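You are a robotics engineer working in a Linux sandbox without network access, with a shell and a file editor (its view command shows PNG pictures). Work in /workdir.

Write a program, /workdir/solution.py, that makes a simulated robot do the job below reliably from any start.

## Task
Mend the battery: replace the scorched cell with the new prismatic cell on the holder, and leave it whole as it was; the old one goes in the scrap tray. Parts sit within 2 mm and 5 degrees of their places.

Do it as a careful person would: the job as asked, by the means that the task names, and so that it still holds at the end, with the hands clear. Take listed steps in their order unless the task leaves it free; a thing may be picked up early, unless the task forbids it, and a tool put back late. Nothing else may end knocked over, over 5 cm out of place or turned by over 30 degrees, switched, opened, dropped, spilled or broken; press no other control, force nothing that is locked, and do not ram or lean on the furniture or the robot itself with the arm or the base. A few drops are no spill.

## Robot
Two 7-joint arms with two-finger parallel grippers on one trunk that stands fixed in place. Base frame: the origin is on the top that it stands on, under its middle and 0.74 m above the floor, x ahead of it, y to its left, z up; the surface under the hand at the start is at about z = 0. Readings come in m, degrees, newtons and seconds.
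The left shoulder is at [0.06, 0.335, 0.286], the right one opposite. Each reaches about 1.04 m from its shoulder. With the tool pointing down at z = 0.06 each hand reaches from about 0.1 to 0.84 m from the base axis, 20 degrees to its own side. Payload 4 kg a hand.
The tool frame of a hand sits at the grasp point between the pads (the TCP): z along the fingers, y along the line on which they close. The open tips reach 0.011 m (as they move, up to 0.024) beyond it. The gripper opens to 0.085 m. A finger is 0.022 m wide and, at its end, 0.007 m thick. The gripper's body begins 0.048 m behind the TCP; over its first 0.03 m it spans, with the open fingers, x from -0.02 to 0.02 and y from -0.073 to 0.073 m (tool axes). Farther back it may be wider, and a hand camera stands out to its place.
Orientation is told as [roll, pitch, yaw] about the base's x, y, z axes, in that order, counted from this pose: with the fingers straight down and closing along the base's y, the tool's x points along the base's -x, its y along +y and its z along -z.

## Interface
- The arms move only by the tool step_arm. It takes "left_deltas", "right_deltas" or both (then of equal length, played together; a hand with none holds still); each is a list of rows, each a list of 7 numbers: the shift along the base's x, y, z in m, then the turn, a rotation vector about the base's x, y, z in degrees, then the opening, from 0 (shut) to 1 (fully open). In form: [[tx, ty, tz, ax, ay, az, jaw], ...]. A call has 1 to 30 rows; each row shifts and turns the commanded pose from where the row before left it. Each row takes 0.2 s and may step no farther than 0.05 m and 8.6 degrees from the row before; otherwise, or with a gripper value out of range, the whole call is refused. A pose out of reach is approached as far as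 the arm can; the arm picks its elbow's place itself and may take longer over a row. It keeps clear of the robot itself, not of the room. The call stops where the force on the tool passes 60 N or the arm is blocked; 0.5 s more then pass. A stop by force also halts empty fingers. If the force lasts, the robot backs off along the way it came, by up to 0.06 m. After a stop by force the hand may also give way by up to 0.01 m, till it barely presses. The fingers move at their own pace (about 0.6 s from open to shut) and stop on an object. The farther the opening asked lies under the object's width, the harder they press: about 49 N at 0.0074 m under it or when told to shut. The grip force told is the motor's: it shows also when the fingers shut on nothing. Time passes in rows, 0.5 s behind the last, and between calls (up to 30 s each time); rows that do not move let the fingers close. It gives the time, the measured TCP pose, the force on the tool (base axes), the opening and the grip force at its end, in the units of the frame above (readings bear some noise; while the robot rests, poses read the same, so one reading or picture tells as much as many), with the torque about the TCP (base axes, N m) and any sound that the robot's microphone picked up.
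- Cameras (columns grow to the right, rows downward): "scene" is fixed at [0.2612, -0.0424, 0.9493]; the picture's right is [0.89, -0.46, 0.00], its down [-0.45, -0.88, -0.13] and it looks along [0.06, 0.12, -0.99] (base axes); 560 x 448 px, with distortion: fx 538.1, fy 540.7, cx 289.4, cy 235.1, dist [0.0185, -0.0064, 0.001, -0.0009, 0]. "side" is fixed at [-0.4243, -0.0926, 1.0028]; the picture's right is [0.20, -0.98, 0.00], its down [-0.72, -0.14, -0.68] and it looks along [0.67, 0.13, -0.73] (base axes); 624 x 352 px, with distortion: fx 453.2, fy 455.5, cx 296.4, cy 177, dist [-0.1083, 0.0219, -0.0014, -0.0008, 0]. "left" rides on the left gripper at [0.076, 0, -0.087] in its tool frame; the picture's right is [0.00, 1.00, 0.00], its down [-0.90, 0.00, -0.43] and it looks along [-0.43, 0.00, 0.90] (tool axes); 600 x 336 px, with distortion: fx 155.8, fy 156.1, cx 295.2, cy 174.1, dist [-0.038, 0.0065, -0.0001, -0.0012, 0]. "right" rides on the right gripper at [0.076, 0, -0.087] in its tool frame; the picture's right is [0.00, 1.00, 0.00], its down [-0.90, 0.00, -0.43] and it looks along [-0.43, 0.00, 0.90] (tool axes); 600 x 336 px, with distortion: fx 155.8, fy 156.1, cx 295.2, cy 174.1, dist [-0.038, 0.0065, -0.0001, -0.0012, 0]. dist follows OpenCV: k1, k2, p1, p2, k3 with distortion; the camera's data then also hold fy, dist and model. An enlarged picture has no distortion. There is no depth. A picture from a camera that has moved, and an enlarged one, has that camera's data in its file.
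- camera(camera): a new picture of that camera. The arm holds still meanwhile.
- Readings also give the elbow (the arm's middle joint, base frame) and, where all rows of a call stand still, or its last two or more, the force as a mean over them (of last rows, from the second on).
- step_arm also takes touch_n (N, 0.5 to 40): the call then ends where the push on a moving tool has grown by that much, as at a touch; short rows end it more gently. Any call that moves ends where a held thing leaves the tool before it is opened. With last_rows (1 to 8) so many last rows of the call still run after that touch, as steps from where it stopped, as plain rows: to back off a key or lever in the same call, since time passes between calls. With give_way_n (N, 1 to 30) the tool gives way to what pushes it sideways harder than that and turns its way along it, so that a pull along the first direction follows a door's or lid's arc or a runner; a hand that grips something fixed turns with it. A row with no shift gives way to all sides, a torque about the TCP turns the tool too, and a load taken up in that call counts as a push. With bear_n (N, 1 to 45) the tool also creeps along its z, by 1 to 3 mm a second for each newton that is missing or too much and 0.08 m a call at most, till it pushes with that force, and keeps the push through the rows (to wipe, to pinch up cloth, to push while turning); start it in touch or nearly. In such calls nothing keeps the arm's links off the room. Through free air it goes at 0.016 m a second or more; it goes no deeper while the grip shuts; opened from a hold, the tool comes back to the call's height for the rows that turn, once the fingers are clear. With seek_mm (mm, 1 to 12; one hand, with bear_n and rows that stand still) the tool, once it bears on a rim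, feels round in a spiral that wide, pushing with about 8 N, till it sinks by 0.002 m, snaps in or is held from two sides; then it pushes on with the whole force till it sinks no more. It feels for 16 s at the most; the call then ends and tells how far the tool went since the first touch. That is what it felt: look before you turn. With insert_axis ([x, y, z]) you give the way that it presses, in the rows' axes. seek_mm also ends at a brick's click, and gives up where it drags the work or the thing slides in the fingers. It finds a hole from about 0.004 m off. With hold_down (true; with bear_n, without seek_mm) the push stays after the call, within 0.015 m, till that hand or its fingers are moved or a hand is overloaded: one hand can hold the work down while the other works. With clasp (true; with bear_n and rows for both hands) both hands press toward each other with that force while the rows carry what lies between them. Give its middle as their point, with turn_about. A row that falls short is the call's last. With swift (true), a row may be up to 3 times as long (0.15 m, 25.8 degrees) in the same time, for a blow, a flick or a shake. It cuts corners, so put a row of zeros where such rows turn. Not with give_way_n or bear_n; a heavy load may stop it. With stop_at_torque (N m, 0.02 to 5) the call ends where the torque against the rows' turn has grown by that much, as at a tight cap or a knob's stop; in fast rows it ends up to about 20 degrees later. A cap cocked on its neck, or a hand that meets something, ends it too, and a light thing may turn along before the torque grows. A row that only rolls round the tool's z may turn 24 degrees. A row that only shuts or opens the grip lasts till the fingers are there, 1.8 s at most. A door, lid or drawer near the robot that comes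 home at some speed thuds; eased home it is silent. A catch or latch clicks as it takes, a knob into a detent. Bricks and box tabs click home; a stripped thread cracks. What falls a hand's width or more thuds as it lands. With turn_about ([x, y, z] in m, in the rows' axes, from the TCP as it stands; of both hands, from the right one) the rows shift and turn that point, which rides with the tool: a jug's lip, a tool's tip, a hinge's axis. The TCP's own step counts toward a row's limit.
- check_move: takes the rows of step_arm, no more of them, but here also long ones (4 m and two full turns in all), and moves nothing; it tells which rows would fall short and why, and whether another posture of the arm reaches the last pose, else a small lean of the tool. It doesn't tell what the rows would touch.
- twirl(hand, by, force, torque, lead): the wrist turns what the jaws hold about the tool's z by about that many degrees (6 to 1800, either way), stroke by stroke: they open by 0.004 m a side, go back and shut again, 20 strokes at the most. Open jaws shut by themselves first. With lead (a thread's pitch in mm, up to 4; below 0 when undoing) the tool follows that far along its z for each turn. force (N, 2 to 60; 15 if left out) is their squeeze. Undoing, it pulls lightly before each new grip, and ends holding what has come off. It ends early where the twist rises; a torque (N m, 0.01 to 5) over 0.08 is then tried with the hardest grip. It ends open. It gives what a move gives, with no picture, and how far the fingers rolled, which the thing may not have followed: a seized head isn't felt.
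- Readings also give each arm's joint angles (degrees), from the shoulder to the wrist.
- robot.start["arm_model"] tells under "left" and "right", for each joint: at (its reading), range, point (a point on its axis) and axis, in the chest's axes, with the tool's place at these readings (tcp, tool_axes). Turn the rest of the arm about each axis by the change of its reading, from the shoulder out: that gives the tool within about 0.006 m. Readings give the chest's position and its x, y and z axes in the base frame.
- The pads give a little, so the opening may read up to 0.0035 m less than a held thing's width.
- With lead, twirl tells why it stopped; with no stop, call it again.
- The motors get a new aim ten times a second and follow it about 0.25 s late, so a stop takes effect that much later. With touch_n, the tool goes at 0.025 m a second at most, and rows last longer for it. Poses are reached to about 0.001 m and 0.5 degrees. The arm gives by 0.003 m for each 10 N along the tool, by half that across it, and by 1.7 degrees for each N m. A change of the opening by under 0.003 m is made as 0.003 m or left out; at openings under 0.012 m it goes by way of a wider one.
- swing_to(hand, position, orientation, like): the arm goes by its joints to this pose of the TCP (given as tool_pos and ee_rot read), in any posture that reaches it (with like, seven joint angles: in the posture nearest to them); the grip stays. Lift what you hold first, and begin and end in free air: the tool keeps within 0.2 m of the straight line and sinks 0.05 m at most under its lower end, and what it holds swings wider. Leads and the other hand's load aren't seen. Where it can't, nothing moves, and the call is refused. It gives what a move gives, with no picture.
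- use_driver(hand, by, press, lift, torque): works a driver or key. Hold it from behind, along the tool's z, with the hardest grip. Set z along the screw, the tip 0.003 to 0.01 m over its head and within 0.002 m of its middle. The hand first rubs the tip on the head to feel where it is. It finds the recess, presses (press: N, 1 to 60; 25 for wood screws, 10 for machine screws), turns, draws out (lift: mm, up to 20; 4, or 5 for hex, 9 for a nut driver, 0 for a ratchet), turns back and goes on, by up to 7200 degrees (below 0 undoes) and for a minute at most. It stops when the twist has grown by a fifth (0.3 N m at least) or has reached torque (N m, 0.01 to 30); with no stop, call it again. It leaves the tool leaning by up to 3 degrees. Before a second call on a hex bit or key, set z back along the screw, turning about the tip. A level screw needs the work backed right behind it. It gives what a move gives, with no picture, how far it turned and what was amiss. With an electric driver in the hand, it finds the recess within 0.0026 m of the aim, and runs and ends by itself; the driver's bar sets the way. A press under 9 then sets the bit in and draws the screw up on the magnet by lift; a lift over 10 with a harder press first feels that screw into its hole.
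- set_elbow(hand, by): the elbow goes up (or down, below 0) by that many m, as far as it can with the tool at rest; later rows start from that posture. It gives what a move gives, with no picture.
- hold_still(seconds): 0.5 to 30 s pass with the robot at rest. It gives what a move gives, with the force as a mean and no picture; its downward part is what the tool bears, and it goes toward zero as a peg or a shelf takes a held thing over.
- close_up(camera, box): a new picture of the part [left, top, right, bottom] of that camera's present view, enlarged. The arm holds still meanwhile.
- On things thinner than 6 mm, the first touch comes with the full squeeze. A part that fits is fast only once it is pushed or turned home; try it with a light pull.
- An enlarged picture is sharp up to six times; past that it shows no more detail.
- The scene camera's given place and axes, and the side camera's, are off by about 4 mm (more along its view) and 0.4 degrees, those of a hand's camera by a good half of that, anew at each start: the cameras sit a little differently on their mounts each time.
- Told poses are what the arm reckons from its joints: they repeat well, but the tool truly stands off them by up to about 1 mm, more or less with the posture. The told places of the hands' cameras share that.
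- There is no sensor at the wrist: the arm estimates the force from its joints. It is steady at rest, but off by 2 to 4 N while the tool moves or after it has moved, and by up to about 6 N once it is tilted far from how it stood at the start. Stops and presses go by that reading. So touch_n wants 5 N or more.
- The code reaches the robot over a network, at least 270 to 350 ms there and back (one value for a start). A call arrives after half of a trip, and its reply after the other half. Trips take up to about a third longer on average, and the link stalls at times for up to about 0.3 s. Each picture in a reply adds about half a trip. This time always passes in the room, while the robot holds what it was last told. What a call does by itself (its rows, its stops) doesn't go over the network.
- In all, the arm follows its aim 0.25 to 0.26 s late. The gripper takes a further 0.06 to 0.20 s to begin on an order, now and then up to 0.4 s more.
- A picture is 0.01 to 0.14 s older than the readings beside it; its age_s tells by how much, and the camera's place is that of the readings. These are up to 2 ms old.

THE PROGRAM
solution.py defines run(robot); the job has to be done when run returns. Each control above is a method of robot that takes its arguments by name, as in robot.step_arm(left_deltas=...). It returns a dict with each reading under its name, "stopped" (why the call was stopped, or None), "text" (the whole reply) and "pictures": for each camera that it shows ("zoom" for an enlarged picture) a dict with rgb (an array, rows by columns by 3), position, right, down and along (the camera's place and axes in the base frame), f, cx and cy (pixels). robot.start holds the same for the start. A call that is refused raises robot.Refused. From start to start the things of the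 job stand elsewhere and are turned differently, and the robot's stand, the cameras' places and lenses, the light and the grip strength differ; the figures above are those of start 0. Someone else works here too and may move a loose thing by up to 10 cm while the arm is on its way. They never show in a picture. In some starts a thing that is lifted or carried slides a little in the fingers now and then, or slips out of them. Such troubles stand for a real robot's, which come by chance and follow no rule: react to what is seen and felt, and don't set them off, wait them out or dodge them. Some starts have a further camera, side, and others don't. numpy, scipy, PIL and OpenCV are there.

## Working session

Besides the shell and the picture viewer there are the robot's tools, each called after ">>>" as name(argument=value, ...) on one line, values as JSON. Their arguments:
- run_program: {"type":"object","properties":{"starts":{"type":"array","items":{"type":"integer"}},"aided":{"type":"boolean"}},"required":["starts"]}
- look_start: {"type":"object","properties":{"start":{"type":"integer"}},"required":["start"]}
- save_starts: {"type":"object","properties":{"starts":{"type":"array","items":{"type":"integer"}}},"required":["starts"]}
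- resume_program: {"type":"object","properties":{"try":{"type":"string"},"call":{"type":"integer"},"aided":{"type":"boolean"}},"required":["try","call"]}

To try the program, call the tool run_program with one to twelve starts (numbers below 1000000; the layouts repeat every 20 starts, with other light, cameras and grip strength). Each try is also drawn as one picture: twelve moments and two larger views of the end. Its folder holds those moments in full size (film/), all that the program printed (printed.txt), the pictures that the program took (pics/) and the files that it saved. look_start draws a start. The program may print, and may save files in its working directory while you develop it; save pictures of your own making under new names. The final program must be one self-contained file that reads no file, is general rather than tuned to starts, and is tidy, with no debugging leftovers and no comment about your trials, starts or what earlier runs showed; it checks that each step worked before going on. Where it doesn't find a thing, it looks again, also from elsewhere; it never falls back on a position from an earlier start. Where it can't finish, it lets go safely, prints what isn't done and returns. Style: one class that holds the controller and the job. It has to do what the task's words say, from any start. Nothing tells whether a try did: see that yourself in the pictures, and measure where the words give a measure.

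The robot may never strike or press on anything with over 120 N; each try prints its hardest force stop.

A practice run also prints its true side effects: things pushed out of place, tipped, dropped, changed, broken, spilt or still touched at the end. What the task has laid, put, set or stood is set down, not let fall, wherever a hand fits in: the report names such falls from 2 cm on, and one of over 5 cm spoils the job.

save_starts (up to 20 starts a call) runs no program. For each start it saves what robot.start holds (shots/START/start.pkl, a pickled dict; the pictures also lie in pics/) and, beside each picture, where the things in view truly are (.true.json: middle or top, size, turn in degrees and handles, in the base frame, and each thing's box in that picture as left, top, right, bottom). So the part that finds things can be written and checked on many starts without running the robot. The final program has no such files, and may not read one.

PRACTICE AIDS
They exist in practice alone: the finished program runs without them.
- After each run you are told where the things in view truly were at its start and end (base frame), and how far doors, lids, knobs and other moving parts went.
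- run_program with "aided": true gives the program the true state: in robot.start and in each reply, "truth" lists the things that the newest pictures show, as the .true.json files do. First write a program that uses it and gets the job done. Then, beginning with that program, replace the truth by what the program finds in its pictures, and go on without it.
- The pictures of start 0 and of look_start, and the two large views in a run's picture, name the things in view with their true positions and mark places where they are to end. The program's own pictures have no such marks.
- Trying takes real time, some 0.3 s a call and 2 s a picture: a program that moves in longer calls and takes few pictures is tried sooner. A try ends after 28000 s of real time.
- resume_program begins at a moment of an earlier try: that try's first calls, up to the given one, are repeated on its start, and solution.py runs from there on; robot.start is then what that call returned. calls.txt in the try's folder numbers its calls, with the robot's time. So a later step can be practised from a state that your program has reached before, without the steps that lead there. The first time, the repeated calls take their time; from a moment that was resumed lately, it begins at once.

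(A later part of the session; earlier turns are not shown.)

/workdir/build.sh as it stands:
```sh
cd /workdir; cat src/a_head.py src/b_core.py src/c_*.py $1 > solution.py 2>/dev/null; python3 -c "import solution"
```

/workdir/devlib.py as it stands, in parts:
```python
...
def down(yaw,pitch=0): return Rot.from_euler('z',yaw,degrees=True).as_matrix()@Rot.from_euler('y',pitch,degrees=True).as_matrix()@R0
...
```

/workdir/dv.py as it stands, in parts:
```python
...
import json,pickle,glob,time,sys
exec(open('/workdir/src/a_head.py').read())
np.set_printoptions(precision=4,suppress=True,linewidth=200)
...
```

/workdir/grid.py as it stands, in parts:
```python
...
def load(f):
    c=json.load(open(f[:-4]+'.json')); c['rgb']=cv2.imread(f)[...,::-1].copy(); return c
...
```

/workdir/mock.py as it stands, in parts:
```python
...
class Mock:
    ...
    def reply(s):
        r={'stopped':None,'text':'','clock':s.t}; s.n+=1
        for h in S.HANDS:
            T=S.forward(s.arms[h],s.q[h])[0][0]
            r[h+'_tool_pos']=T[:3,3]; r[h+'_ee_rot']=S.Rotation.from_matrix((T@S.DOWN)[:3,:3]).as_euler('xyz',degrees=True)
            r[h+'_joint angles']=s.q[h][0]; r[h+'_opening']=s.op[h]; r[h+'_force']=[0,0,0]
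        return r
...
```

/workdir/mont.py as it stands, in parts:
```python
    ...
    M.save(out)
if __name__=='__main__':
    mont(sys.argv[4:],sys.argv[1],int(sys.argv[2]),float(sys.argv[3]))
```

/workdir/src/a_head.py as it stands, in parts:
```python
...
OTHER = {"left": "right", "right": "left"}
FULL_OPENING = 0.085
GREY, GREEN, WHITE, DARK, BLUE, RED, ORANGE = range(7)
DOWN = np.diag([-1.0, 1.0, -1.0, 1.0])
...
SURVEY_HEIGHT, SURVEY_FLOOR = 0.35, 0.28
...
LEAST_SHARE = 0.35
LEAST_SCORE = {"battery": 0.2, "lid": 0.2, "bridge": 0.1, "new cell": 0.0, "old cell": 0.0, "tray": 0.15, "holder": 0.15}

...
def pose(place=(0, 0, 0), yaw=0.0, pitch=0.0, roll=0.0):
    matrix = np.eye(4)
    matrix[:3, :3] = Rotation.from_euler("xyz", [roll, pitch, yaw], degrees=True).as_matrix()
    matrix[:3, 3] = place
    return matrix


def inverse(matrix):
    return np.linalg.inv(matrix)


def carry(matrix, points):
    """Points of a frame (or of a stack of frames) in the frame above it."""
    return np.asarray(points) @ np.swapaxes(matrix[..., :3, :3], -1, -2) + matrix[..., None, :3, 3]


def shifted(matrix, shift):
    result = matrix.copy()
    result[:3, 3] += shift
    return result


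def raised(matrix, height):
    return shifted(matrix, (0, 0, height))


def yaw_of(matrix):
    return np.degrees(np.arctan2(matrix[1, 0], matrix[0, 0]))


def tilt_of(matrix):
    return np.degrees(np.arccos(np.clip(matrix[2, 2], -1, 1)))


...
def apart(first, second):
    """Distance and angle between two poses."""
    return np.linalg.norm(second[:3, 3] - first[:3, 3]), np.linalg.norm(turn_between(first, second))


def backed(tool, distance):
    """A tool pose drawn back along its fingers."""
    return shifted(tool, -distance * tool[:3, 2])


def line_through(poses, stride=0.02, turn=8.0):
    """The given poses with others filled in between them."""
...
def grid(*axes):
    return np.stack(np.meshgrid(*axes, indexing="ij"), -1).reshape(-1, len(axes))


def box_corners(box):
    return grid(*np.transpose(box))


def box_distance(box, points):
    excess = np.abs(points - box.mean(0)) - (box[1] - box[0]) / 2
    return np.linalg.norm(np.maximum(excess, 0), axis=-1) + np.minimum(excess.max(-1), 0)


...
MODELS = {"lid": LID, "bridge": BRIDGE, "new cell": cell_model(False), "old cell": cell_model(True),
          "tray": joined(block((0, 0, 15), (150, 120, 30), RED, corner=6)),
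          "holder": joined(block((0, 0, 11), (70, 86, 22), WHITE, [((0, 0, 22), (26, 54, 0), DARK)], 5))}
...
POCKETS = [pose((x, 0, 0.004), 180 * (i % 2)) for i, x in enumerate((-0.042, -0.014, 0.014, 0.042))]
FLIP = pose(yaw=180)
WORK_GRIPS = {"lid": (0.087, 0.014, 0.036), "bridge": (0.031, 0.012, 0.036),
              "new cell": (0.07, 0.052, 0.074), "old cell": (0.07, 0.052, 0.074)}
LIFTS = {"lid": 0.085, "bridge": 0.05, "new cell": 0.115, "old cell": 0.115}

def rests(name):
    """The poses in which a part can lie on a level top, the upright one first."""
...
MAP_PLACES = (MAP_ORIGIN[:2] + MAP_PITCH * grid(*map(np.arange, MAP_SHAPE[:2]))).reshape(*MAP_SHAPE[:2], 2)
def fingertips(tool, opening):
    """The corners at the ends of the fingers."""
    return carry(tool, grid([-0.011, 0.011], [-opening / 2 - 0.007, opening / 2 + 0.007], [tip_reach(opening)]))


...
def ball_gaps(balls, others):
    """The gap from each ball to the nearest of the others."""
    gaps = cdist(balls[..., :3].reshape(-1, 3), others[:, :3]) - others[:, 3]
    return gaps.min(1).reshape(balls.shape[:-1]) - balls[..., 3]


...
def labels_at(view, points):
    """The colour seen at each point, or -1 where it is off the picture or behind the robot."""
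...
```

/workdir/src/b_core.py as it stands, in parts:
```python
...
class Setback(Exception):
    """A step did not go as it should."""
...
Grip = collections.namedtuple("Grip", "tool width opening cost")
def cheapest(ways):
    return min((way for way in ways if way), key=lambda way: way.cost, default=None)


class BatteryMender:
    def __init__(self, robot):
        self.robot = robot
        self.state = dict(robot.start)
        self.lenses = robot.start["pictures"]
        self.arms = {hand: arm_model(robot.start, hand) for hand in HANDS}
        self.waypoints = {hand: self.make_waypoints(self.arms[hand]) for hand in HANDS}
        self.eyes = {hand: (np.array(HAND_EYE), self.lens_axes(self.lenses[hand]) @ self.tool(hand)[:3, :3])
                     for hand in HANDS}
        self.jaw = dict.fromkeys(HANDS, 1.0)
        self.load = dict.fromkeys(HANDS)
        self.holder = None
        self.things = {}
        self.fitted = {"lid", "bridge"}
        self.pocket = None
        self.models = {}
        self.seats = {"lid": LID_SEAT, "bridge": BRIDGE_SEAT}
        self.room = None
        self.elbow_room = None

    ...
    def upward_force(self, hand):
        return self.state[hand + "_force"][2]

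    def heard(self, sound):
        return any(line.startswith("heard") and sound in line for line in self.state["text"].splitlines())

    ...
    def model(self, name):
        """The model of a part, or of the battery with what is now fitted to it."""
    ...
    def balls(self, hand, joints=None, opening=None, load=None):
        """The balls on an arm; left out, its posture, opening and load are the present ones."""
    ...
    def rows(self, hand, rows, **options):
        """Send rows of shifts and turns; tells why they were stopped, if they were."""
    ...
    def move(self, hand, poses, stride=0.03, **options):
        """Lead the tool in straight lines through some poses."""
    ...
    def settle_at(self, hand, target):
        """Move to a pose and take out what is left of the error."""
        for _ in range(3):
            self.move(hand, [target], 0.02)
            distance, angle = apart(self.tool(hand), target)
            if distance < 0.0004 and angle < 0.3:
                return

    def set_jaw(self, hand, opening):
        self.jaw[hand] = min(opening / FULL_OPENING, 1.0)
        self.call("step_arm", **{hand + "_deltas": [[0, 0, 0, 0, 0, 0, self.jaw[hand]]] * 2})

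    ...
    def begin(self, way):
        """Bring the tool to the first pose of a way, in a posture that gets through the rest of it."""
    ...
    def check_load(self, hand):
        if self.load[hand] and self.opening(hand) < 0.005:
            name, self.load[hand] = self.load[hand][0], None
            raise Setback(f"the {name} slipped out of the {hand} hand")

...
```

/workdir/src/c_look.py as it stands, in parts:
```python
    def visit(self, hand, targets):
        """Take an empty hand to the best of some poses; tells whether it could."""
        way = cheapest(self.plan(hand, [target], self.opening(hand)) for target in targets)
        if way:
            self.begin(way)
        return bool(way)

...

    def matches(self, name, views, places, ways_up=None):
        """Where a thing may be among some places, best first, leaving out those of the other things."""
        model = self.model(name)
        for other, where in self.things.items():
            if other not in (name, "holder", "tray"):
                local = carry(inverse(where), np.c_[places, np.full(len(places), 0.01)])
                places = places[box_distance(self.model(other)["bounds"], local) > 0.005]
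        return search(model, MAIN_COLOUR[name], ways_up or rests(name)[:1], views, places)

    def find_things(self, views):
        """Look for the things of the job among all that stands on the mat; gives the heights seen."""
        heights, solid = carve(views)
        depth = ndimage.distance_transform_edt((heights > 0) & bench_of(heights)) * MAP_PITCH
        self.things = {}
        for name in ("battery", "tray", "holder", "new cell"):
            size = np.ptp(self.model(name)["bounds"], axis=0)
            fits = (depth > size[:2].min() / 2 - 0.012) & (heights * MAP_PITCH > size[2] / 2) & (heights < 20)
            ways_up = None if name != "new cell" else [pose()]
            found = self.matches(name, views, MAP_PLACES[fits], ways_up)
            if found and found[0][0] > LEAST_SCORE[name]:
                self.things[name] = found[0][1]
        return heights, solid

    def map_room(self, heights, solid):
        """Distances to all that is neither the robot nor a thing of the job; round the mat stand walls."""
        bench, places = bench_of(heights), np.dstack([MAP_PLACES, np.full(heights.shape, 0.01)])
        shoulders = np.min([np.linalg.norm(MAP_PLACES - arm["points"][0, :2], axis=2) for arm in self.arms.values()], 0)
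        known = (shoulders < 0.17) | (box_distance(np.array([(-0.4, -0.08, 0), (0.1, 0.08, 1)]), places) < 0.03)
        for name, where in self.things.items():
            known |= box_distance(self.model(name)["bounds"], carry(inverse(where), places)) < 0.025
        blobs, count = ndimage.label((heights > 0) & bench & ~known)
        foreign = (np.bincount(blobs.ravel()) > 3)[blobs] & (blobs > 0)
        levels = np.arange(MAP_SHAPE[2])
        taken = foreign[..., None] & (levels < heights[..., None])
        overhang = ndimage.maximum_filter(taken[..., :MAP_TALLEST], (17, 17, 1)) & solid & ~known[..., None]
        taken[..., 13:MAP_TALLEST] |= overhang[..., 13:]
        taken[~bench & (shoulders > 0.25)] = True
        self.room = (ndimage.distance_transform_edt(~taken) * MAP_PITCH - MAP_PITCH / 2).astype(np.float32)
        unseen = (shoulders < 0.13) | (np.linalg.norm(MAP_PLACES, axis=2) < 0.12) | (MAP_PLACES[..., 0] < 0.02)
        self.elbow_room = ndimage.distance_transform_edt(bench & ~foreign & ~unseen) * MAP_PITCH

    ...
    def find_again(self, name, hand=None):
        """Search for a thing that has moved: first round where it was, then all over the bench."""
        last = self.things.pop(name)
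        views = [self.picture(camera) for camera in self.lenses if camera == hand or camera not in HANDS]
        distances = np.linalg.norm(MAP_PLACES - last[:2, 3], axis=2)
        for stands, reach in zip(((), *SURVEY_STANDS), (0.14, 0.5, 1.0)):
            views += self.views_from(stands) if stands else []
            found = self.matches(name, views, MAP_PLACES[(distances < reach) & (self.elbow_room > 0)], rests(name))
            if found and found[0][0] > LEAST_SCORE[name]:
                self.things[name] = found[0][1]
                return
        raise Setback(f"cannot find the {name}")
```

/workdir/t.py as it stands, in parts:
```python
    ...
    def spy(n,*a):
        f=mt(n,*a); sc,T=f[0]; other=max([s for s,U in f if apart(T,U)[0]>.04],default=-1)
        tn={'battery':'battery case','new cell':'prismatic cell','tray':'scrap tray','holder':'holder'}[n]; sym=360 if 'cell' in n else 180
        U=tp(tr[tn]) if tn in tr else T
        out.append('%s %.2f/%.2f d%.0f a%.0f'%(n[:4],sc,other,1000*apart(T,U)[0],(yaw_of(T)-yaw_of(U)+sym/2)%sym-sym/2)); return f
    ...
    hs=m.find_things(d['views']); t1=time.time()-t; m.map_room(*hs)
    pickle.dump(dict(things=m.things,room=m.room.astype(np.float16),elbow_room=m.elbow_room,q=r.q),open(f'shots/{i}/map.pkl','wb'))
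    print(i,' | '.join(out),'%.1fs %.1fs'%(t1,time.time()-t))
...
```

View /workdir/v/a.png

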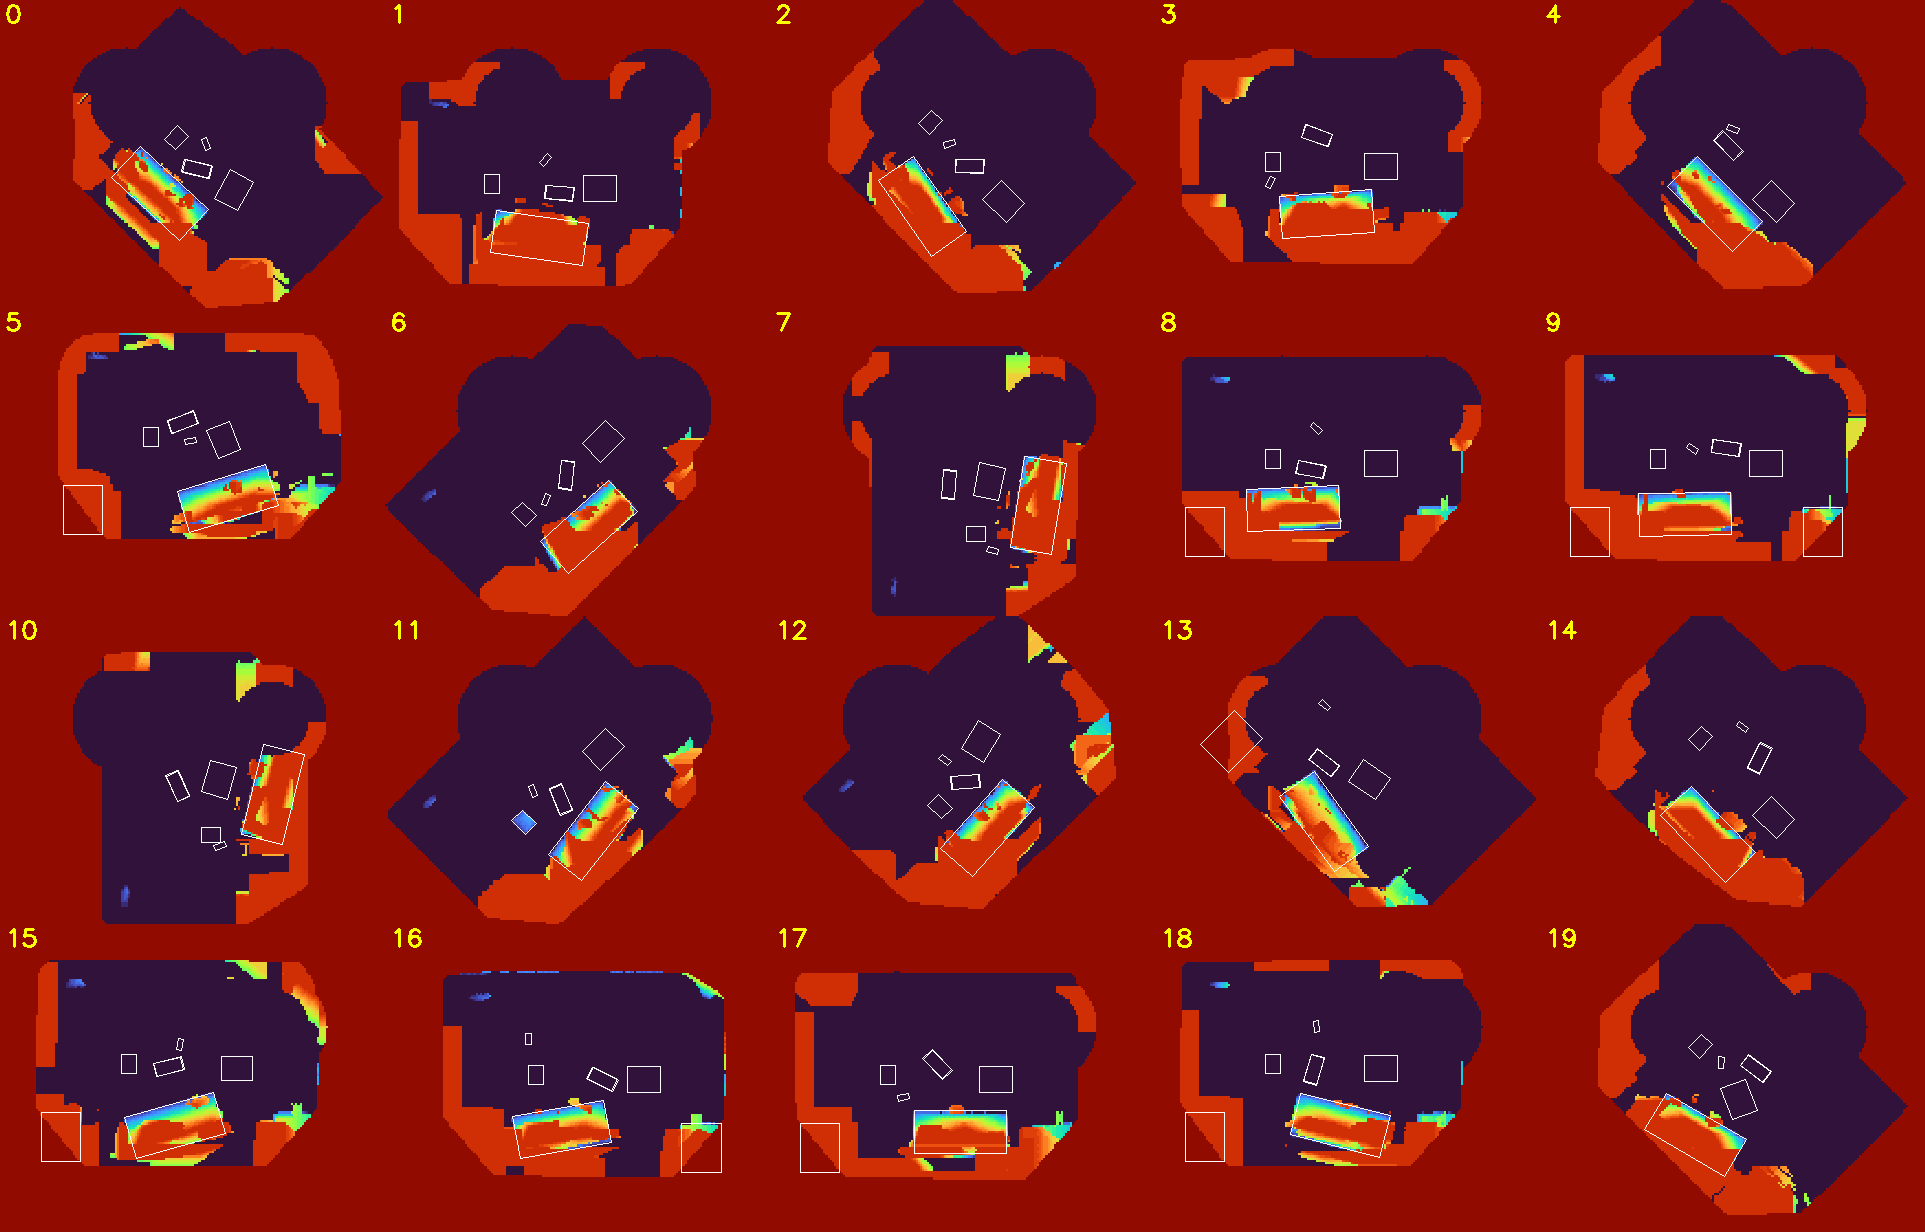

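```bash
cd /workdir; python3 - <<'E'
s=open('src/c_look.py').read()
s=s.replace('''        blobs, count = ndimage.label((heights > 0) & bench & ~known)
''','''        blobs = ndimage.label((heights > 0) & ndimage.binary_erosion(bench, iterations=2) & ~known)[0]
''')
s=s.replace('''& solid & ~known[..., None]
''','''& solid
        overhang &= ndimage.binary_dilation(foreign)[..., None]
''')
s=s.replace('''            ways_up = None if name != "new cell" else [pose()]
            found = self.matches(name, views, MAP_PLACES[fits], ways_up)''','''            found = self.matches(name, views, MAP_PLACES[fits], [pose()])''')
s=s.replace("places, ways_up=None):","places, ways_up):").replace("ways_up or rests(name)[:1], views","ways_up, views")
open('src/c_look.py','w').write(s)
s=open('src/a_head.py').read()
s=s.replace('''"new cell": 0.0, "old cell": 0.0, "tray": 0.15, "holder": 0.15}''','''"new cell": -0.04, "old cell": -0.04, "tray": 0.15, "holder": 0.05}''')
open('src/a_head.py','w').write(s)
E
cat > src/c_work.py <<'E'
    # ---- choosing grips and places
    def grips(self, name):
        """The grips that suit a part as it lies now, as tool poses in its frame, the plainest first."""
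        where, (height, width, opening) = self.where(name), WORK_GRIPS[name]
        upright, boxes = tilt_of(where) < 20, MODELS[name]["boxes"]
        leans = (0, 15, -15, 30, -30) + (45, -45, 60, -60) * (name not in self.fitted)
        if name in self.fitted and "cell" in name:
            leans = (0,)
        grips = []
        for lean, flip in itertools.product(leans if upright else (), (pose(), FLIP)):
            tool = flip @ pose((0, 0, height), pitch=lean) @ DOWN
            if "cell" not in name:
                tool = raised(tool, boxes[0, 1, 2] + 0.002 - fingertips(tool, width)[:, 2].min())
            grips.append(Grip(tool, width, opening, 1.2 * abs(lean)))
        sizes, middle = boxes[0, 1] - boxes[0, 0], boxes[0].mean(0)
        for axis, side in itertools.product(range(3), (1, -1)):
            across = side * where[:3, axis]
            if sizes[axis] > 0.07 or sizes[axis] < 0.01 or abs(across[2]) > 0.7 or name in self.fitted:
                continue
            ahead = np.cross(across, (0, 0, 1)) / np.linalg.norm(across[:2])
            frame = pose(carry(where, [middle])[0])
            frame[:3, :3] = np.c_[ahead, across, np.cross(ahead, across)]
            for lean in (0, 25, -25, 45, -45, 60, -60):
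                tool = frame @ pose(pitch=lean) @ DOWN
                outside = carry(inverse(tool) @ where, box_corners(MODELS[name]["bounds"]))[:, 2].min()
                tool = backed(tool, max(-outside - 0.03, 0))
                tool = raised(tool, max(0.003 - fingertips(tool, sizes[axis])[:, 2].min(), 0))
                grips.append(Grip(inverse(where) @ tool, sizes[axis], min(sizes[axis] + 0.024, FULL_OPENING),
                                  80 + abs(lean)))
        return grips

    def pick_way(self, hand, name, grip, other_arm=None):
        target = self.where(name) @ grip.tool
        lifted = raised(target, LIFTS[name])
        near = ("battery",) if name in self.fitted else (name, "bench")
        approaches = [backed(target, 0.1)] + [raised(target, 0.1)] * int(tilt_of(target @ DOWN) > 10)
        return cheapest(self.plan(hand, [entry, target, lifted], grip.opening, near, other_arm=other_arm)
                        for entry in approaches)

    def fit_ways(self, hand, name, held, opening):
        """Ways to look at the battery from beside it with a part in the hand and then to put it on."""
        battery = self.things["battery"]
        target = battery @ self.seats[name] @ inverse(held)
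        hover = raised(target, LIFTS[name] - 0.005)
        eye = carry(hover, [self.eyes[hand][0]])[0]
        lengthwise = 0.7 * battery[:3, 0] * np.dot(battery[:3, 3] - eye, battery[:3, 0])
        ways = [self.plan(hand, [shifted(hover, lengthwise + side * battery[:3, 1]), hover, target, backed(target, 0.07)],
                          opening, ("battery",), (name, held)) for side in (0.095, -0.095)]
        return sorted((way for way in ways if way), key=lambda way: way.cost)

    def set_way(self, hand, name, held, opening, places, near):
        """The best of the first few ways to set a held part down at one of some poses."""
        def way_to(place):
            target = place @ inverse(held)
            if fingertips(target, opening)[:, 2].min() < place[2, 3] * (tilt_of(place) < 1) + 0.001 or target[2, 2] > -0.3:
                return None
            poses = [raised(target, 0.07), target, backed(target, 0.08)]
            return self.plan(hand, poses, opening, near, (name, held))

        return cheapest(itertools.islice(filter(None, map(way_to, itertools.islice(places, 60))), 2))

    def tray_way(self, hand, held, opening):
        tray = self.things["tray"]
        places = (tray @ pose((x, 0, 0.004), yaw) @ rest for rest in rests("old cell")[:3]
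                  for x in (0, 0.025, -0.025) for yaw in range(0, 360, 45))
        return self.set_way(hand, "old cell", held, opening, places, ("tray",))

    def parking_way(self, hand, name, held, opening, origin, ways_up):
        """A way to stand a part on a bare spot that both hands can get at and that is in nobody's way."""
        size = np.linalg.norm(MODELS[name]["bounds"][1, :2])
        places = MAP_PLACES[self.elbow_room > size + 0.03]
        points = np.c_[places, np.full(len(places), 0.01)]
        costs = np.linalg.norm(places - origin[:2, 3], axis=1)
        costs += 2 * np.maximum(0.12 - self.elbow_room[self.elbow_room > size + 0.03], 0)
        for arm in self.arms.values():
            span = np.linalg.norm(places - arm["points"][0, :2], axis=1)
            costs += 3 * np.maximum(0.29 - span, 0) + np.maximum(span - 0.6, 0)
        for other, where in self.things.items():
            if other != name:
                gaps = box_distance(self.model(other)["bounds"], carry(inverse(where), points)) - size
                wanted = {"holder": 0.03, "tray": 0.04}.get(other, 0.085)
                costs += np.where(gaps < 0.02, np.inf, 4 * np.maximum(wanted - gaps, 0))
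        if self.holder:
            gaps = ball_gaps(np.c_[places, np.tile((0.15, 0.07), (len(places), 1))], self.balls(self.holder)[0])
            costs += 6 * np.maximum(0.04 - gaps, 0)
        spots = []
        while len(spots) < 10 and costs.min() < np.inf:
            spots.append(places[costs.argmin()])
            costs[np.linalg.norm(places - spots[-1], axis=1) < 0.06] = np.inf
        heading = yaw_of(origin @ inverse(held) @ DOWN)
        for rest in ways_up:
            yaw = heading - yaw_of(rest @ inverse(held) @ DOWN)
            poses = (pose((*spot, 0), yaw + turn) @ rest for spot in spots for turn in (0, 60, -60, 120, -120, 180))
            if way := self.set_way(hand, name, held, opening, poses, ("bench",)):
                return way
        return None

    def hold_ways(self, hand):
        """Ways for a hand to take the case by one of its ends, under the lid."""
        for end, (lean, flip) in itertools.product((pose(), FLIP), HOLD_LEANS):
            target = self.things["battery"] @ end @ pose((0.055, 0, 0.025), pitch=lean) @ pose(yaw=flip) @ DOWN
            above = raised(backed(target, 0.025), 0.06)
            for poses in ([backed(target, 0.08), target], [above, backed(target, 0.025), target]):
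                ways = list(itertools.islice(self.ways(hand, poses, FULL_OPENING, ("battery",)), 4))
                yield from ways
                if ways:
                    break

    def pull_plan(self, name, hand, other_arm):
        """The best grip by which a hand can pull a part off the battery, and the way to it."""
        for _, grips in itertools.groupby(self.grips(name), key=lambda grip: grip.cost):
            plans = [(way._replace(cost=way.cost + grip.cost), grip) for grip in grips
                     if (way := self.pick_way(hand, name, grip, other_arm))]
            if plans:
                return min(plans, key=lambda plan: plan[0].cost)
        return None

    def hold_plan(self, name):
        """The best way to hold the case that lets the other hand pull a part: (hold, way, grip)."""
        best, least = None, np.inf
        for hold in sorted((way for hand in HANDS for way in self.hold_ways(hand)), key=lambda way: way.cost):
            if hold.cost < least:
                arm = self.balls(hold.hand, hold.postures[[0, -1]], FULL_OPENING).reshape(-1, 4)
                plan = self.pull_plan(name, OTHER[hold.hand], arm)
                if plan and hold.cost + plan[0].cost < least:
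                    best, least = (hold, *plan), hold.cost + plan[0].cost
        return best

    # ---- handling
    def carrier(self, name):
        return next((hand for hand in HANDS if self.load[hand] and self.load[hand][0] == name), None)

    def reach_in(self, hand, target):
        """Go the last stretch to a grip, feeling for anything in the way."""
        start = self.tool(hand)
        if self.move(hand, [target], 0.005, touch_n=10):
            self.move(hand, [start], 0.01)
            raise Setback(f"the {hand} hand met something on its way in")
        self.settle_at(hand, target)

    def close_on(self, hand, name, width):
        opening = self.opening(hand)
        self.set_jaw(hand, 0)
        if abs(self.opening(hand) - width) > 0.004:
            self.set_jaw(hand, opening)
            self.move(hand, [backed(self.tool(hand), 0.05)], 0.01)
            raise Setback(f"the {hand} hand did not get hold of the {name}")

    def take_hold(self, hold, planned):
        """Close the waiting hand on the end of the case, which was at a planned pose, and bear down on it."""
        poses = [self.things["battery"] @ inverse(planned) @ each for each in hold.poses]
        poses = [raised(each, -self.things["battery"][2, 3]) for each in poses]
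        self.move(hold.hand, [*poses[:-1], backed(poses[-1], 0.025)][1:], 0.015)
        self.reach_in(hold.hand, poses[-1])
        self.close_on(hold.hand, "case", 0.06)
        self.hold_exit = poses[-2::-1]
        self.rows(hold.hand, [(0, 0, -0.0015, 0, 0, 0)] * 2)

    def let_go_of_case(self):
        hand, self.holder = self.holder, None
        if hand and self.hold_exit:
            poses, self.hold_exit = self.hold_exit, None
            self.rows(hand, [(0, 0, 0.0015, 0, 0, 0)] * 2)
            self.set_jaw(hand, FULL_OPENING)
            self.move(hand, poses, 0.012)

    def check_unmoved(self, name, planned):
        distance, angle = apart(self.things[name], planned)
        if distance > 0.012 or 12 < angle < 168:
            raise Setback(f"the {name} has been moved")

    def grasp(self, name, way, grip, hold=None):
        """Look at a part from just above it and close the fingers on it; a hold on the case is taken first."""
        hand, seen = way.hand, "battery" if name in self.fitted else name
        planned = self.things[seen]
        self.set_jaw(hand, grip.opening)
        self.begin(way)
        if hold:
            self.look(hand, seen)
            self.check_unmoved(seen, planned)
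            self.take_hold(hold, planned @ FLIP if apart(self.things[seen], planned)[1] > 90 else planned)
        self.move(hand, [line_through(way.poses[:2], 0.021)[3]], 0.02)
        self.look(hand, seen)
        self.check_unmoved(seen, planned)
        twins = [self.where(name) @ turn @ grip.tool for turn in (pose(), FLIP)]
        target = min(twins, key=lambda twin: apart(twin, way.poses[1])[1])
        self.move(hand, [shifted(target, 0.3 * (way.poses[0] - way.poses[1])[:3, 3])], 0.01)
        self.reach_in(hand, target)
        self.close_on(hand, name, grip.width)
        held = inverse(self.tool(hand)) @ self.where(name)
        held[1, 3] = (inverse(target) @ self.where(name))[1, 3]
        self.load[hand] = name, held

    def pull(self, name):
        """Draw a part straight up out of its seat while the other hand holds the case down."""
        hold, plan = None, self.holder and self.pull_plan(name, OTHER[self.holder], None)
        if not plan:
            self.let_go_of_case()
            hold, *plan = self.hold_plan(name) or self.no_hold()
            self.set_jaw(hold.hand, FULL_OPENING)
            self.begin(hold)
            self.holder = hold.hand
        hand = plan[0].hand
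        self.grasp(name, *plan, hold)
        start, resting = self.tool(hand), self.upward_force(hand)
        for rise in (0.012, 0.008, 0.008):
            stopped = self.rows(hand, [(0, 0, 0.002, 0, 0, 0)] * int(rise / 0.002) + [np.zeros(6)])
            if stopped or resting - self.upward_force(hand) < 9:
                break
        if stopped or resting - self.upward_force(hand) > 9:
            self.rows(hand, [(0, 0, (start - self.tool(hand))[2, 3] / 5, 0, 0, 0)] * 5)
            self.release(hand, plan[1].opening, backed(start, 0.06))
            raise Setback(f"the {name} does not come off")
        self.fitted.discard(name)
        self.move(hand, [raised(start, LIFTS[name])], 0.01)

    def no_hold(self):
        raise Setback("no hand can get at the case to hold it")

    def release(self, hand, opening, way_out):
        self.load[hand] = None
        self.set_jaw(hand, opening)
        self.move(hand, [way_out], 0.015)

    def release_opening(self, hand):
        return min(self.opening(hand) + 0.022, FULL_OPENING)

    def lower(self, hand, target, force):
        """Lower the load till it touches; gives how far the tool then is over the target."""
        if not self.move(hand, [raised(target, -0.008)], 0.003, touch_n=force):
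            return -np.inf
        return (self.tool(hand) - target)[2, 3]

    def set_down(self, way):
        """Stand the load where a way leads, let go and see where it stands."""
        hand, (name, planned) = way.hand, self.load[way.hand]
        self.begin(way)
        if "tray" in way.near:
            before = self.things["tray"]
            self.look(hand, "tray")
            self.check_unmoved("tray", before)
        self.look_at_load(hand)
        place = way.poses[1] @ planned
        target = place @ inverse(self.load[hand][1])
        if apart(target, way.poses[1])[1] > 12:
            raise Setback(f"the {name} has turned in the fingers")
        self.move(hand, [raised(target, 0.012)], 0.015)
        height = self.lower(hand, target, 7)
        if not -0.007 < height < 0.006:
            self.move(hand, [way.poses[0]], 0.015)
            raise Setback(f"the {name} did not come to rest where it should")
        self.things[name] = place
        self.release(hand, self.release_opening(hand), backed(self.tool(hand), 0.07))
        self.look(hand, name)

    def park(self, hand, ways_up):
        name, held = self.load[hand]
        for _ in range(2):
            if way := self.parking_way(hand, name, held, self.release_opening(hand), self.tool(hand) @ held, ways_up):
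                return self.set_down(way)
            self.let_go_of_case()
        raise Setback(f"no place to put the {name} down")

    def fetch(self, name, onward):
        """Get a loose part into a hand that can bring it where it is to go, by way of a better place if need be.

        onward(hand, held, opening) gives the way on from the grip, if there is one.
        """
        for _ in range(4):
            if hand := self.carrier(name):
                if way := onward(hand, self.load[hand][1], self.release_opening(hand)):
                    return way
                self.park(hand, rests(name))
            way, grip = self.best_grip(name, onward) or self.relay_grip(name)
            self.grasp(name, way, grip)
            del self.things[name]
            self.move(way.hand, [raised(self.tool(way.hand), LIFTS[name])], 0.015)
        raise Setback(f"cannot bring the {name} to its place")

    def best_grip(self, name, onward):
        best, least = None, np.inf
        for grip, hand in itertools.product(self.grips(name), HANDS):
            if grip.cost < least - 40 and (way := self.pick_way(hand, name, grip)):
                lying = self.things.pop(name)
                further = onward(hand, inverse(grip.tool), grip.opening)
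                self.things[name] = lying
                if further and grip.cost + way.cost + further.cost / 2 < least:
                    best, least = (way, grip), grip.cost + way.cost + further.cost / 2
        return best

    def relay_grip(self, name):
        """A grip by which a part can be stood upright at a better place, or at least be turned toward that."""
        origin = self.things[name]
        for ways_up in (rests(name)[:1], [rest for rest in rests(name) if rest[2, 2] > origin[2, 2] + 0.5]):
            if plan := self.best_grip(name, lambda hand, held, opening:
                                      self.parking_way(hand, name, held, opening, origin, ways_up)):
                return plan
        raise Setback(f"no hand can get at the {name}")

    def fit(self, name):
        """Put a part on the battery, lined up by sight, and press it home."""
        def onward(hand, held, opening):
            if tilt_of(inverse(held) @ DOWN) > (12 if "cell" in name else 36) or abs(held[1, 1]) < 0.9:
                return None
            ways = self.fit_ways(hand, name, held, opening)
            return ways[self.setbacks % len(ways)] if ways else None

        way = self.fetch(name, onward)
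        hand, planned = way.hand, self.things["battery"]
        self.begin(way)
        self.look(hand, "battery")
        self.check_unmoved("battery", planned)
        self.move(hand, [way.poses[1]], 0.02)
        self.look_at_load(hand)
        target = self.things["battery"] @ self.seats[name] @ inverse(self.load[hand][1])
        if apart(target, way.poses[2])[1] > 12:
            raise Setback(f"the {name} has turned in the fingers")
        self.settle_at(hand, raised(target, LIFTS[name] - 0.018))
        height = self.lower(hand, target, 8)
        if not (-0.007 < height < 0.004 and self.press(hand, name)):
            self.move(hand, [way.poses[1]], 0.01)
            raise Setback(f"the {name} does not go home")
        self.fitted.add(name)
        self.release(hand, self.release_opening(hand), backed(self.tool(hand), 0.07))
        self.look(hand, "battery")

    def press(self, hand, name):
        """Push on in small steps till the part snaps home, and ease off again; tells whether it did."""
        resting, pushed, home = self.upward_force(hand), 0, False
        while not home and pushed < 0.03 and self.upward_force(hand) - resting < 47:
            if self.rows(hand, [(0, 0, -0.001, 0, 0, 0)] * 2):
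                return self.heard("snap")
            pushed += 0.002
            home = self.heard("snap") or ("cell" in name and self.upward_force(hand) - resting > 15)
        self.rows(hand, [(0, 0, pushed / 5, 0, 0, 0)] * 4)
        return home

    # ---- the job
    def take_off(self, name):
        if name in self.fitted:
            self.pull(name)
        if hand := self.carrier(name):
            self.park(hand, rests(name))

    def find_scorched_cell(self):
        """Tell the scorched cell by its burnt vent, and which way round it sits by its red pole."""
        battery = self.things["battery"]
        stands = [battery @ flip @ pose((0.05, 0, 0.19)) @ DOWN for flip in (pose(), FLIP)]
        hand = OTHER[self.holder] if self.holder else None
        way = cheapest(self.plan(each, [stand], 0.074) for each in ([hand] if hand else HANDS) for stand in stands)
        if not way:
            self.let_go_of_case()
            raise Setback("no hand can look at the cells")
        self.begin(way)
        view = self.look(way.hand, "battery")
        battery, patch = self.things["battery"], grid([-0.002, 0, 0.002], [-0.002, 0, 0.002], [0.081])
        vents = [np.mean(labels_at(view, carry(battery @ seat, patch)) == DARK) for seat in POCKETS]
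        if sorted(vents)[-1] < 0.7 or sorted(vents)[-2] > 0.3:
            raise Setback("cannot tell which cell is scorched")
        pocket, pole = int(np.argmax(vents)), grid([-0.007, 0.007], [-0.02, -0.015, -0.01], [0.081])
        seat = max((POCKETS[pocket], POCKETS[pocket] @ FLIP),
                   key=lambda each: np.mean(labels_at(view, carry(battery @ each, pole)) == RED))
        self.pocket, self.seats["old cell"], self.seats["new cell"] = pocket, seat, seat
        self.fitted.add("old cell")

    def scrap_old_cell(self):
        if "old cell" in self.fitted:
            self.pull("old cell")
        self.let_go_of_case()
        if not self.is_in_tray():
            self.set_down(self.fetch("old cell", self.tray_way))
        if not self.is_in_tray():
            raise Setback("the old cell is not in the tray")

    def is_in_tray(self):
        if "old cell" not in self.things:
            return False
        corners = carry(inverse(self.things["tray"]) @ self.things["old cell"], box_corners(MODELS["old cell"]["bounds"]))
        return bool(np.all(np.abs(corners[:, :2]) < (0.072, 0.057)))

    def clear_hands(self):
        """Let go of what is still held, as safely as can be, and lift the hands away from the work."""
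        self.let_go_of_case()
        for hand, side in (("right", -1), ("left", 1)):
            if self.load[hand]:
                self.park(hand, rests(self.load[hand][0]))
            if self.tool(hand)[2, 3] < 0.25:
                self.visit(hand, [pose((0.36, side * 0.3, SURVEY_HEIGHT), yaw) @ DOWN for yaw in range(0, 360, 90)])

    def recover(self):
        """Get back to a known state after a setback."""
        if not self.hold_exit:
            self.holder = None
        for name in ("battery", "tray", "lid", "bridge", "new cell", "old cell"):
            lost = name not in self.things and name not in self.fitted and not self.carrier(name)
            if lost and self.room is not None and (name != "old cell" or self.pocket is not None):
                self.find_again(name)

    def attempt(self, step, *arguments):
        """Try a step till it works, recovering from setbacks; tells whether it did."""
        self.setbacks = 0
        while self.setbacks < 8:
            try:
                if self.setbacks:
                    self.recover()
                step(*arguments)
                return True
            except Setback as setback:
                print("Setback:", setback)
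                self.setbacks += 1
        return False

    def mend(self):
        steps = [("find the parts", self.survey), ("take off the lid", self.take_off, "lid"),
                 ("take off the bridge", self.take_off, "bridge"), ("find the scorched cell", self.find_scorched_cell),
                 ("put the scorched cell in the tray", self.scrap_old_cell), ("put in the new cell", self.fit, "new cell"),
                 ("put the bridge back", self.fit, "bridge"), ("put the lid back", self.fit, "lid")]
        while steps and self.attempt(*steps[0][1:]):
            steps.pop(0)
        self.attempt(self.clear_hands)
        print("Not done: " + "; ".join(step[0] for step in steps) if steps else "The battery is mended.")


def run(robot):
    BatteryMender(robot).mend()
E
python3 - <<'E'
s=open('/workdir/src/a_head.py').read()
s=s.replace('''LIFTS = {''','''HOLD_LEANS = ((46, 180), (41, 180), (64, 0), (57, 0))
LIFTS = {''')
open('/workdir/src/a_head.py','w').write(s)
s=open('/workdir/src/b_core.py').read()
s=s.replace('''        self.holder = None
''','''        self.holder = None
        self.hold_exit = None
        self.setbacks = 0
        self.last_seen = {}
''',1)
s=s.replace('''            name, self.load[hand] = self.load[hand][0], None
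''','''            (name, held), self.load[hand] = self.load[hand], None
            self.last_seen[name] = self.tool(hand) @ held
''')
open('/workdir/src/b_core.py','w').write(s)
s=open('/workdir/src/c_look.py').read()
s=s.replace('''        last = self.things.pop(name)
''','''        last = self.last_seen[name] = self.things.pop(name, self.last_seen.get(name))
''')
open('/workdir/src/c_look.py','w').write(s)
E
sh build.sh; cp t.py mkmaps.py; python3 mkmaps.py > /dev/null
cat > dry.py <<'E'
"""dry run of the whole job on the kinematic stand-in, with perfect sight"""
from mock import *
import sys,time,io,contextlib
from solution import *
class Dry(BatteryMender):
    def survey(s): pass
    def look(s,h,n): return None
    def look_at_load(s,h): pass
    def find_scorched_cell(s):
        p=s.P; s.pocket,s.seats['old cell'],s.seats['new cell']=p,POCKETS[p],POCKETS[p]; s.fitted.add('old cell')
    def close_on(s,h,n,w):
        s.robot.width[h]=w; s.set_jaw(h,0); s.log.append('%s:%s%d'%(n,h[0],round(tilt_of(s.tool(h)@DOWN))))
    def lower(s,h,t,f): s.move(h,[t]); return 0
    def press(s,h,n): s.log.append('fit'); return True
    def set_down(s,w):
        s.log.append('set(%.2f,%.2f)'%tuple(w.poses[1][:2,3])); super().set_down(w)
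def dry(i,P,edit=None):
    d=pickle.load(open(f'shots/{i}/map.pkl','rb')); r=Mock(i); r.q=d['q']; r.start.update(r.reply())
    m=Dry(r); m.things=d['things']; m.room=d['room'].astype(np.float32); m.elbow_room=d['elbow_room']; m.P=P; m.log=[]
    if edit: edit(m)
    t=time.time(); b=io.StringIO()
    with contextlib.redirect_stdout(b): m.mend()
    L=b.getvalue().splitlines()
    print(i,P,'%.0fs cpu %.0fs %d calls %d sw'%(time.time()-t,r.t,r.n,r.swings),' '.join(m.log),'|',sorted(set(L[:-1])),L[-1][:40],flush=True)
    return m
if __name__=='__main__':
    for i in map(int,sys.argv[1:]): dry(i,i%4)
E
export OMP_NUM_THREADS=1 OPENBLAS_NUM_THREADS=1; (timeout 400 python3 dry.py 0 2 4 6 8 10 12 14 16 18 > v/d0.txt 2>&1 & timeout 400 python3 dry.py 1 3 5 7 9 11 13 15 17 19 > v/d1.txt 2>&1; wait); cat v/d0.txt v/d1.txt
```

```text
0 0 1s cpu 0s 2 calls 0 sw  | ['Setback: no hand can get at the case to hold it'] Not done: take off the lid; take off the
2 2 18s cpu 39s 21 calls 0 sw case:l41 lid:r0 | ['Setback: no place to put the lid down'] Not done: take off the lid; take off the
4 0 23s cpu 46s 25 calls 3 sw case:l41 lid:r0 | ['Setback: no place to put the lid down'] Not done: take off the lid; take off the
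6 2 24s cpu 51s 27 calls 5 sw case:l41 lid:r0 | ['Setback: no place to put the lid down'] Not done: take off the lid; take off the
8 0 2s cpu 0s 2 calls 0 sw  | ['Setback: no hand can get at the case to hold it'] Not done: take off the lid; take off the
10 2 25s cpu 48s 25 calls 3 sw case:l41 lid:r0 | ['Setback: no place to put the lid down'] Not done: take off the lid; take off the
12 0 15s cpu 50s 23 calls 0 sw case:r46 lid:l0 | ['Setback: no place to put the lid down'] Not done: take off the lid; take off the
14 2 26s cpu 67s 32 calls 8 sw case:r41 lid:l0 | ['Setback: no place to put the lid down'] Not done: take off the lid; take off the
16 0 16s cpu 55s 32 calls 10 sw case:l57 lid:r0 | ['Setback: no place to put the lid down'] Not done: take off the lid; take off the
18 2 1s cpu 0s 2 calls 0 sw  | ['Setback: no hand can get at the case to hold it'] Not done: take off the lid; take off the
1 1 26s cpu 51s 25 calls 2 sw case:r41 lid:l0 | ['Setback: no place to put the lid down'] Not done: take off the lid; take off the
3 3 27s cpu 46s 27 calls 6 sw case:l41 lid:r0 | ['Setback: no place to put the lid down'] Not done: take off the lid; take off the
5 1 6s cpu 0s 2 calls 0 sw  | ['Setback: no hand can get at the case to hold it'] Not done: take off the lid; take off the
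7 3 25s cpu 54s 27 calls 5 sw case:l41 lid:r0 | ['Setback: no place to put the lid down'] Not done: take off the lid; take off the
9 1 1s cpu 0s 2 calls 0 sw  | ['Setback: no hand can get at the case to hold it'] Not done: take off the lid; take off the
11 3 25s cpu 63s 34 calls 12 sw case:l46 lid:r0 | ['Setback: no place to put the lid down'] Not done: take off the lid; take off the
13 1 1s cpu 0s 2 calls 0 sw  | ['Setback: no hand can get at the case to hold it'] Not done: take off the lid; take off the
15 3 1s cpu 0s 2 calls 0 sw  | ['Setback: no hand can get at the case to hold it'] Not done: take off the lid; take off the
17 1 22s cpu 50s 29 calls 8 sw case:l46 lid:r0 | ['Setback: no place to put the lid down'] Not done: take off the lid; take off the
19 3 18s cpu 49s 28 calls 7 sw case:l41 lid:r0 | ['Setback: no place to put the lid down'] Not done: take off the lid; take off the
```

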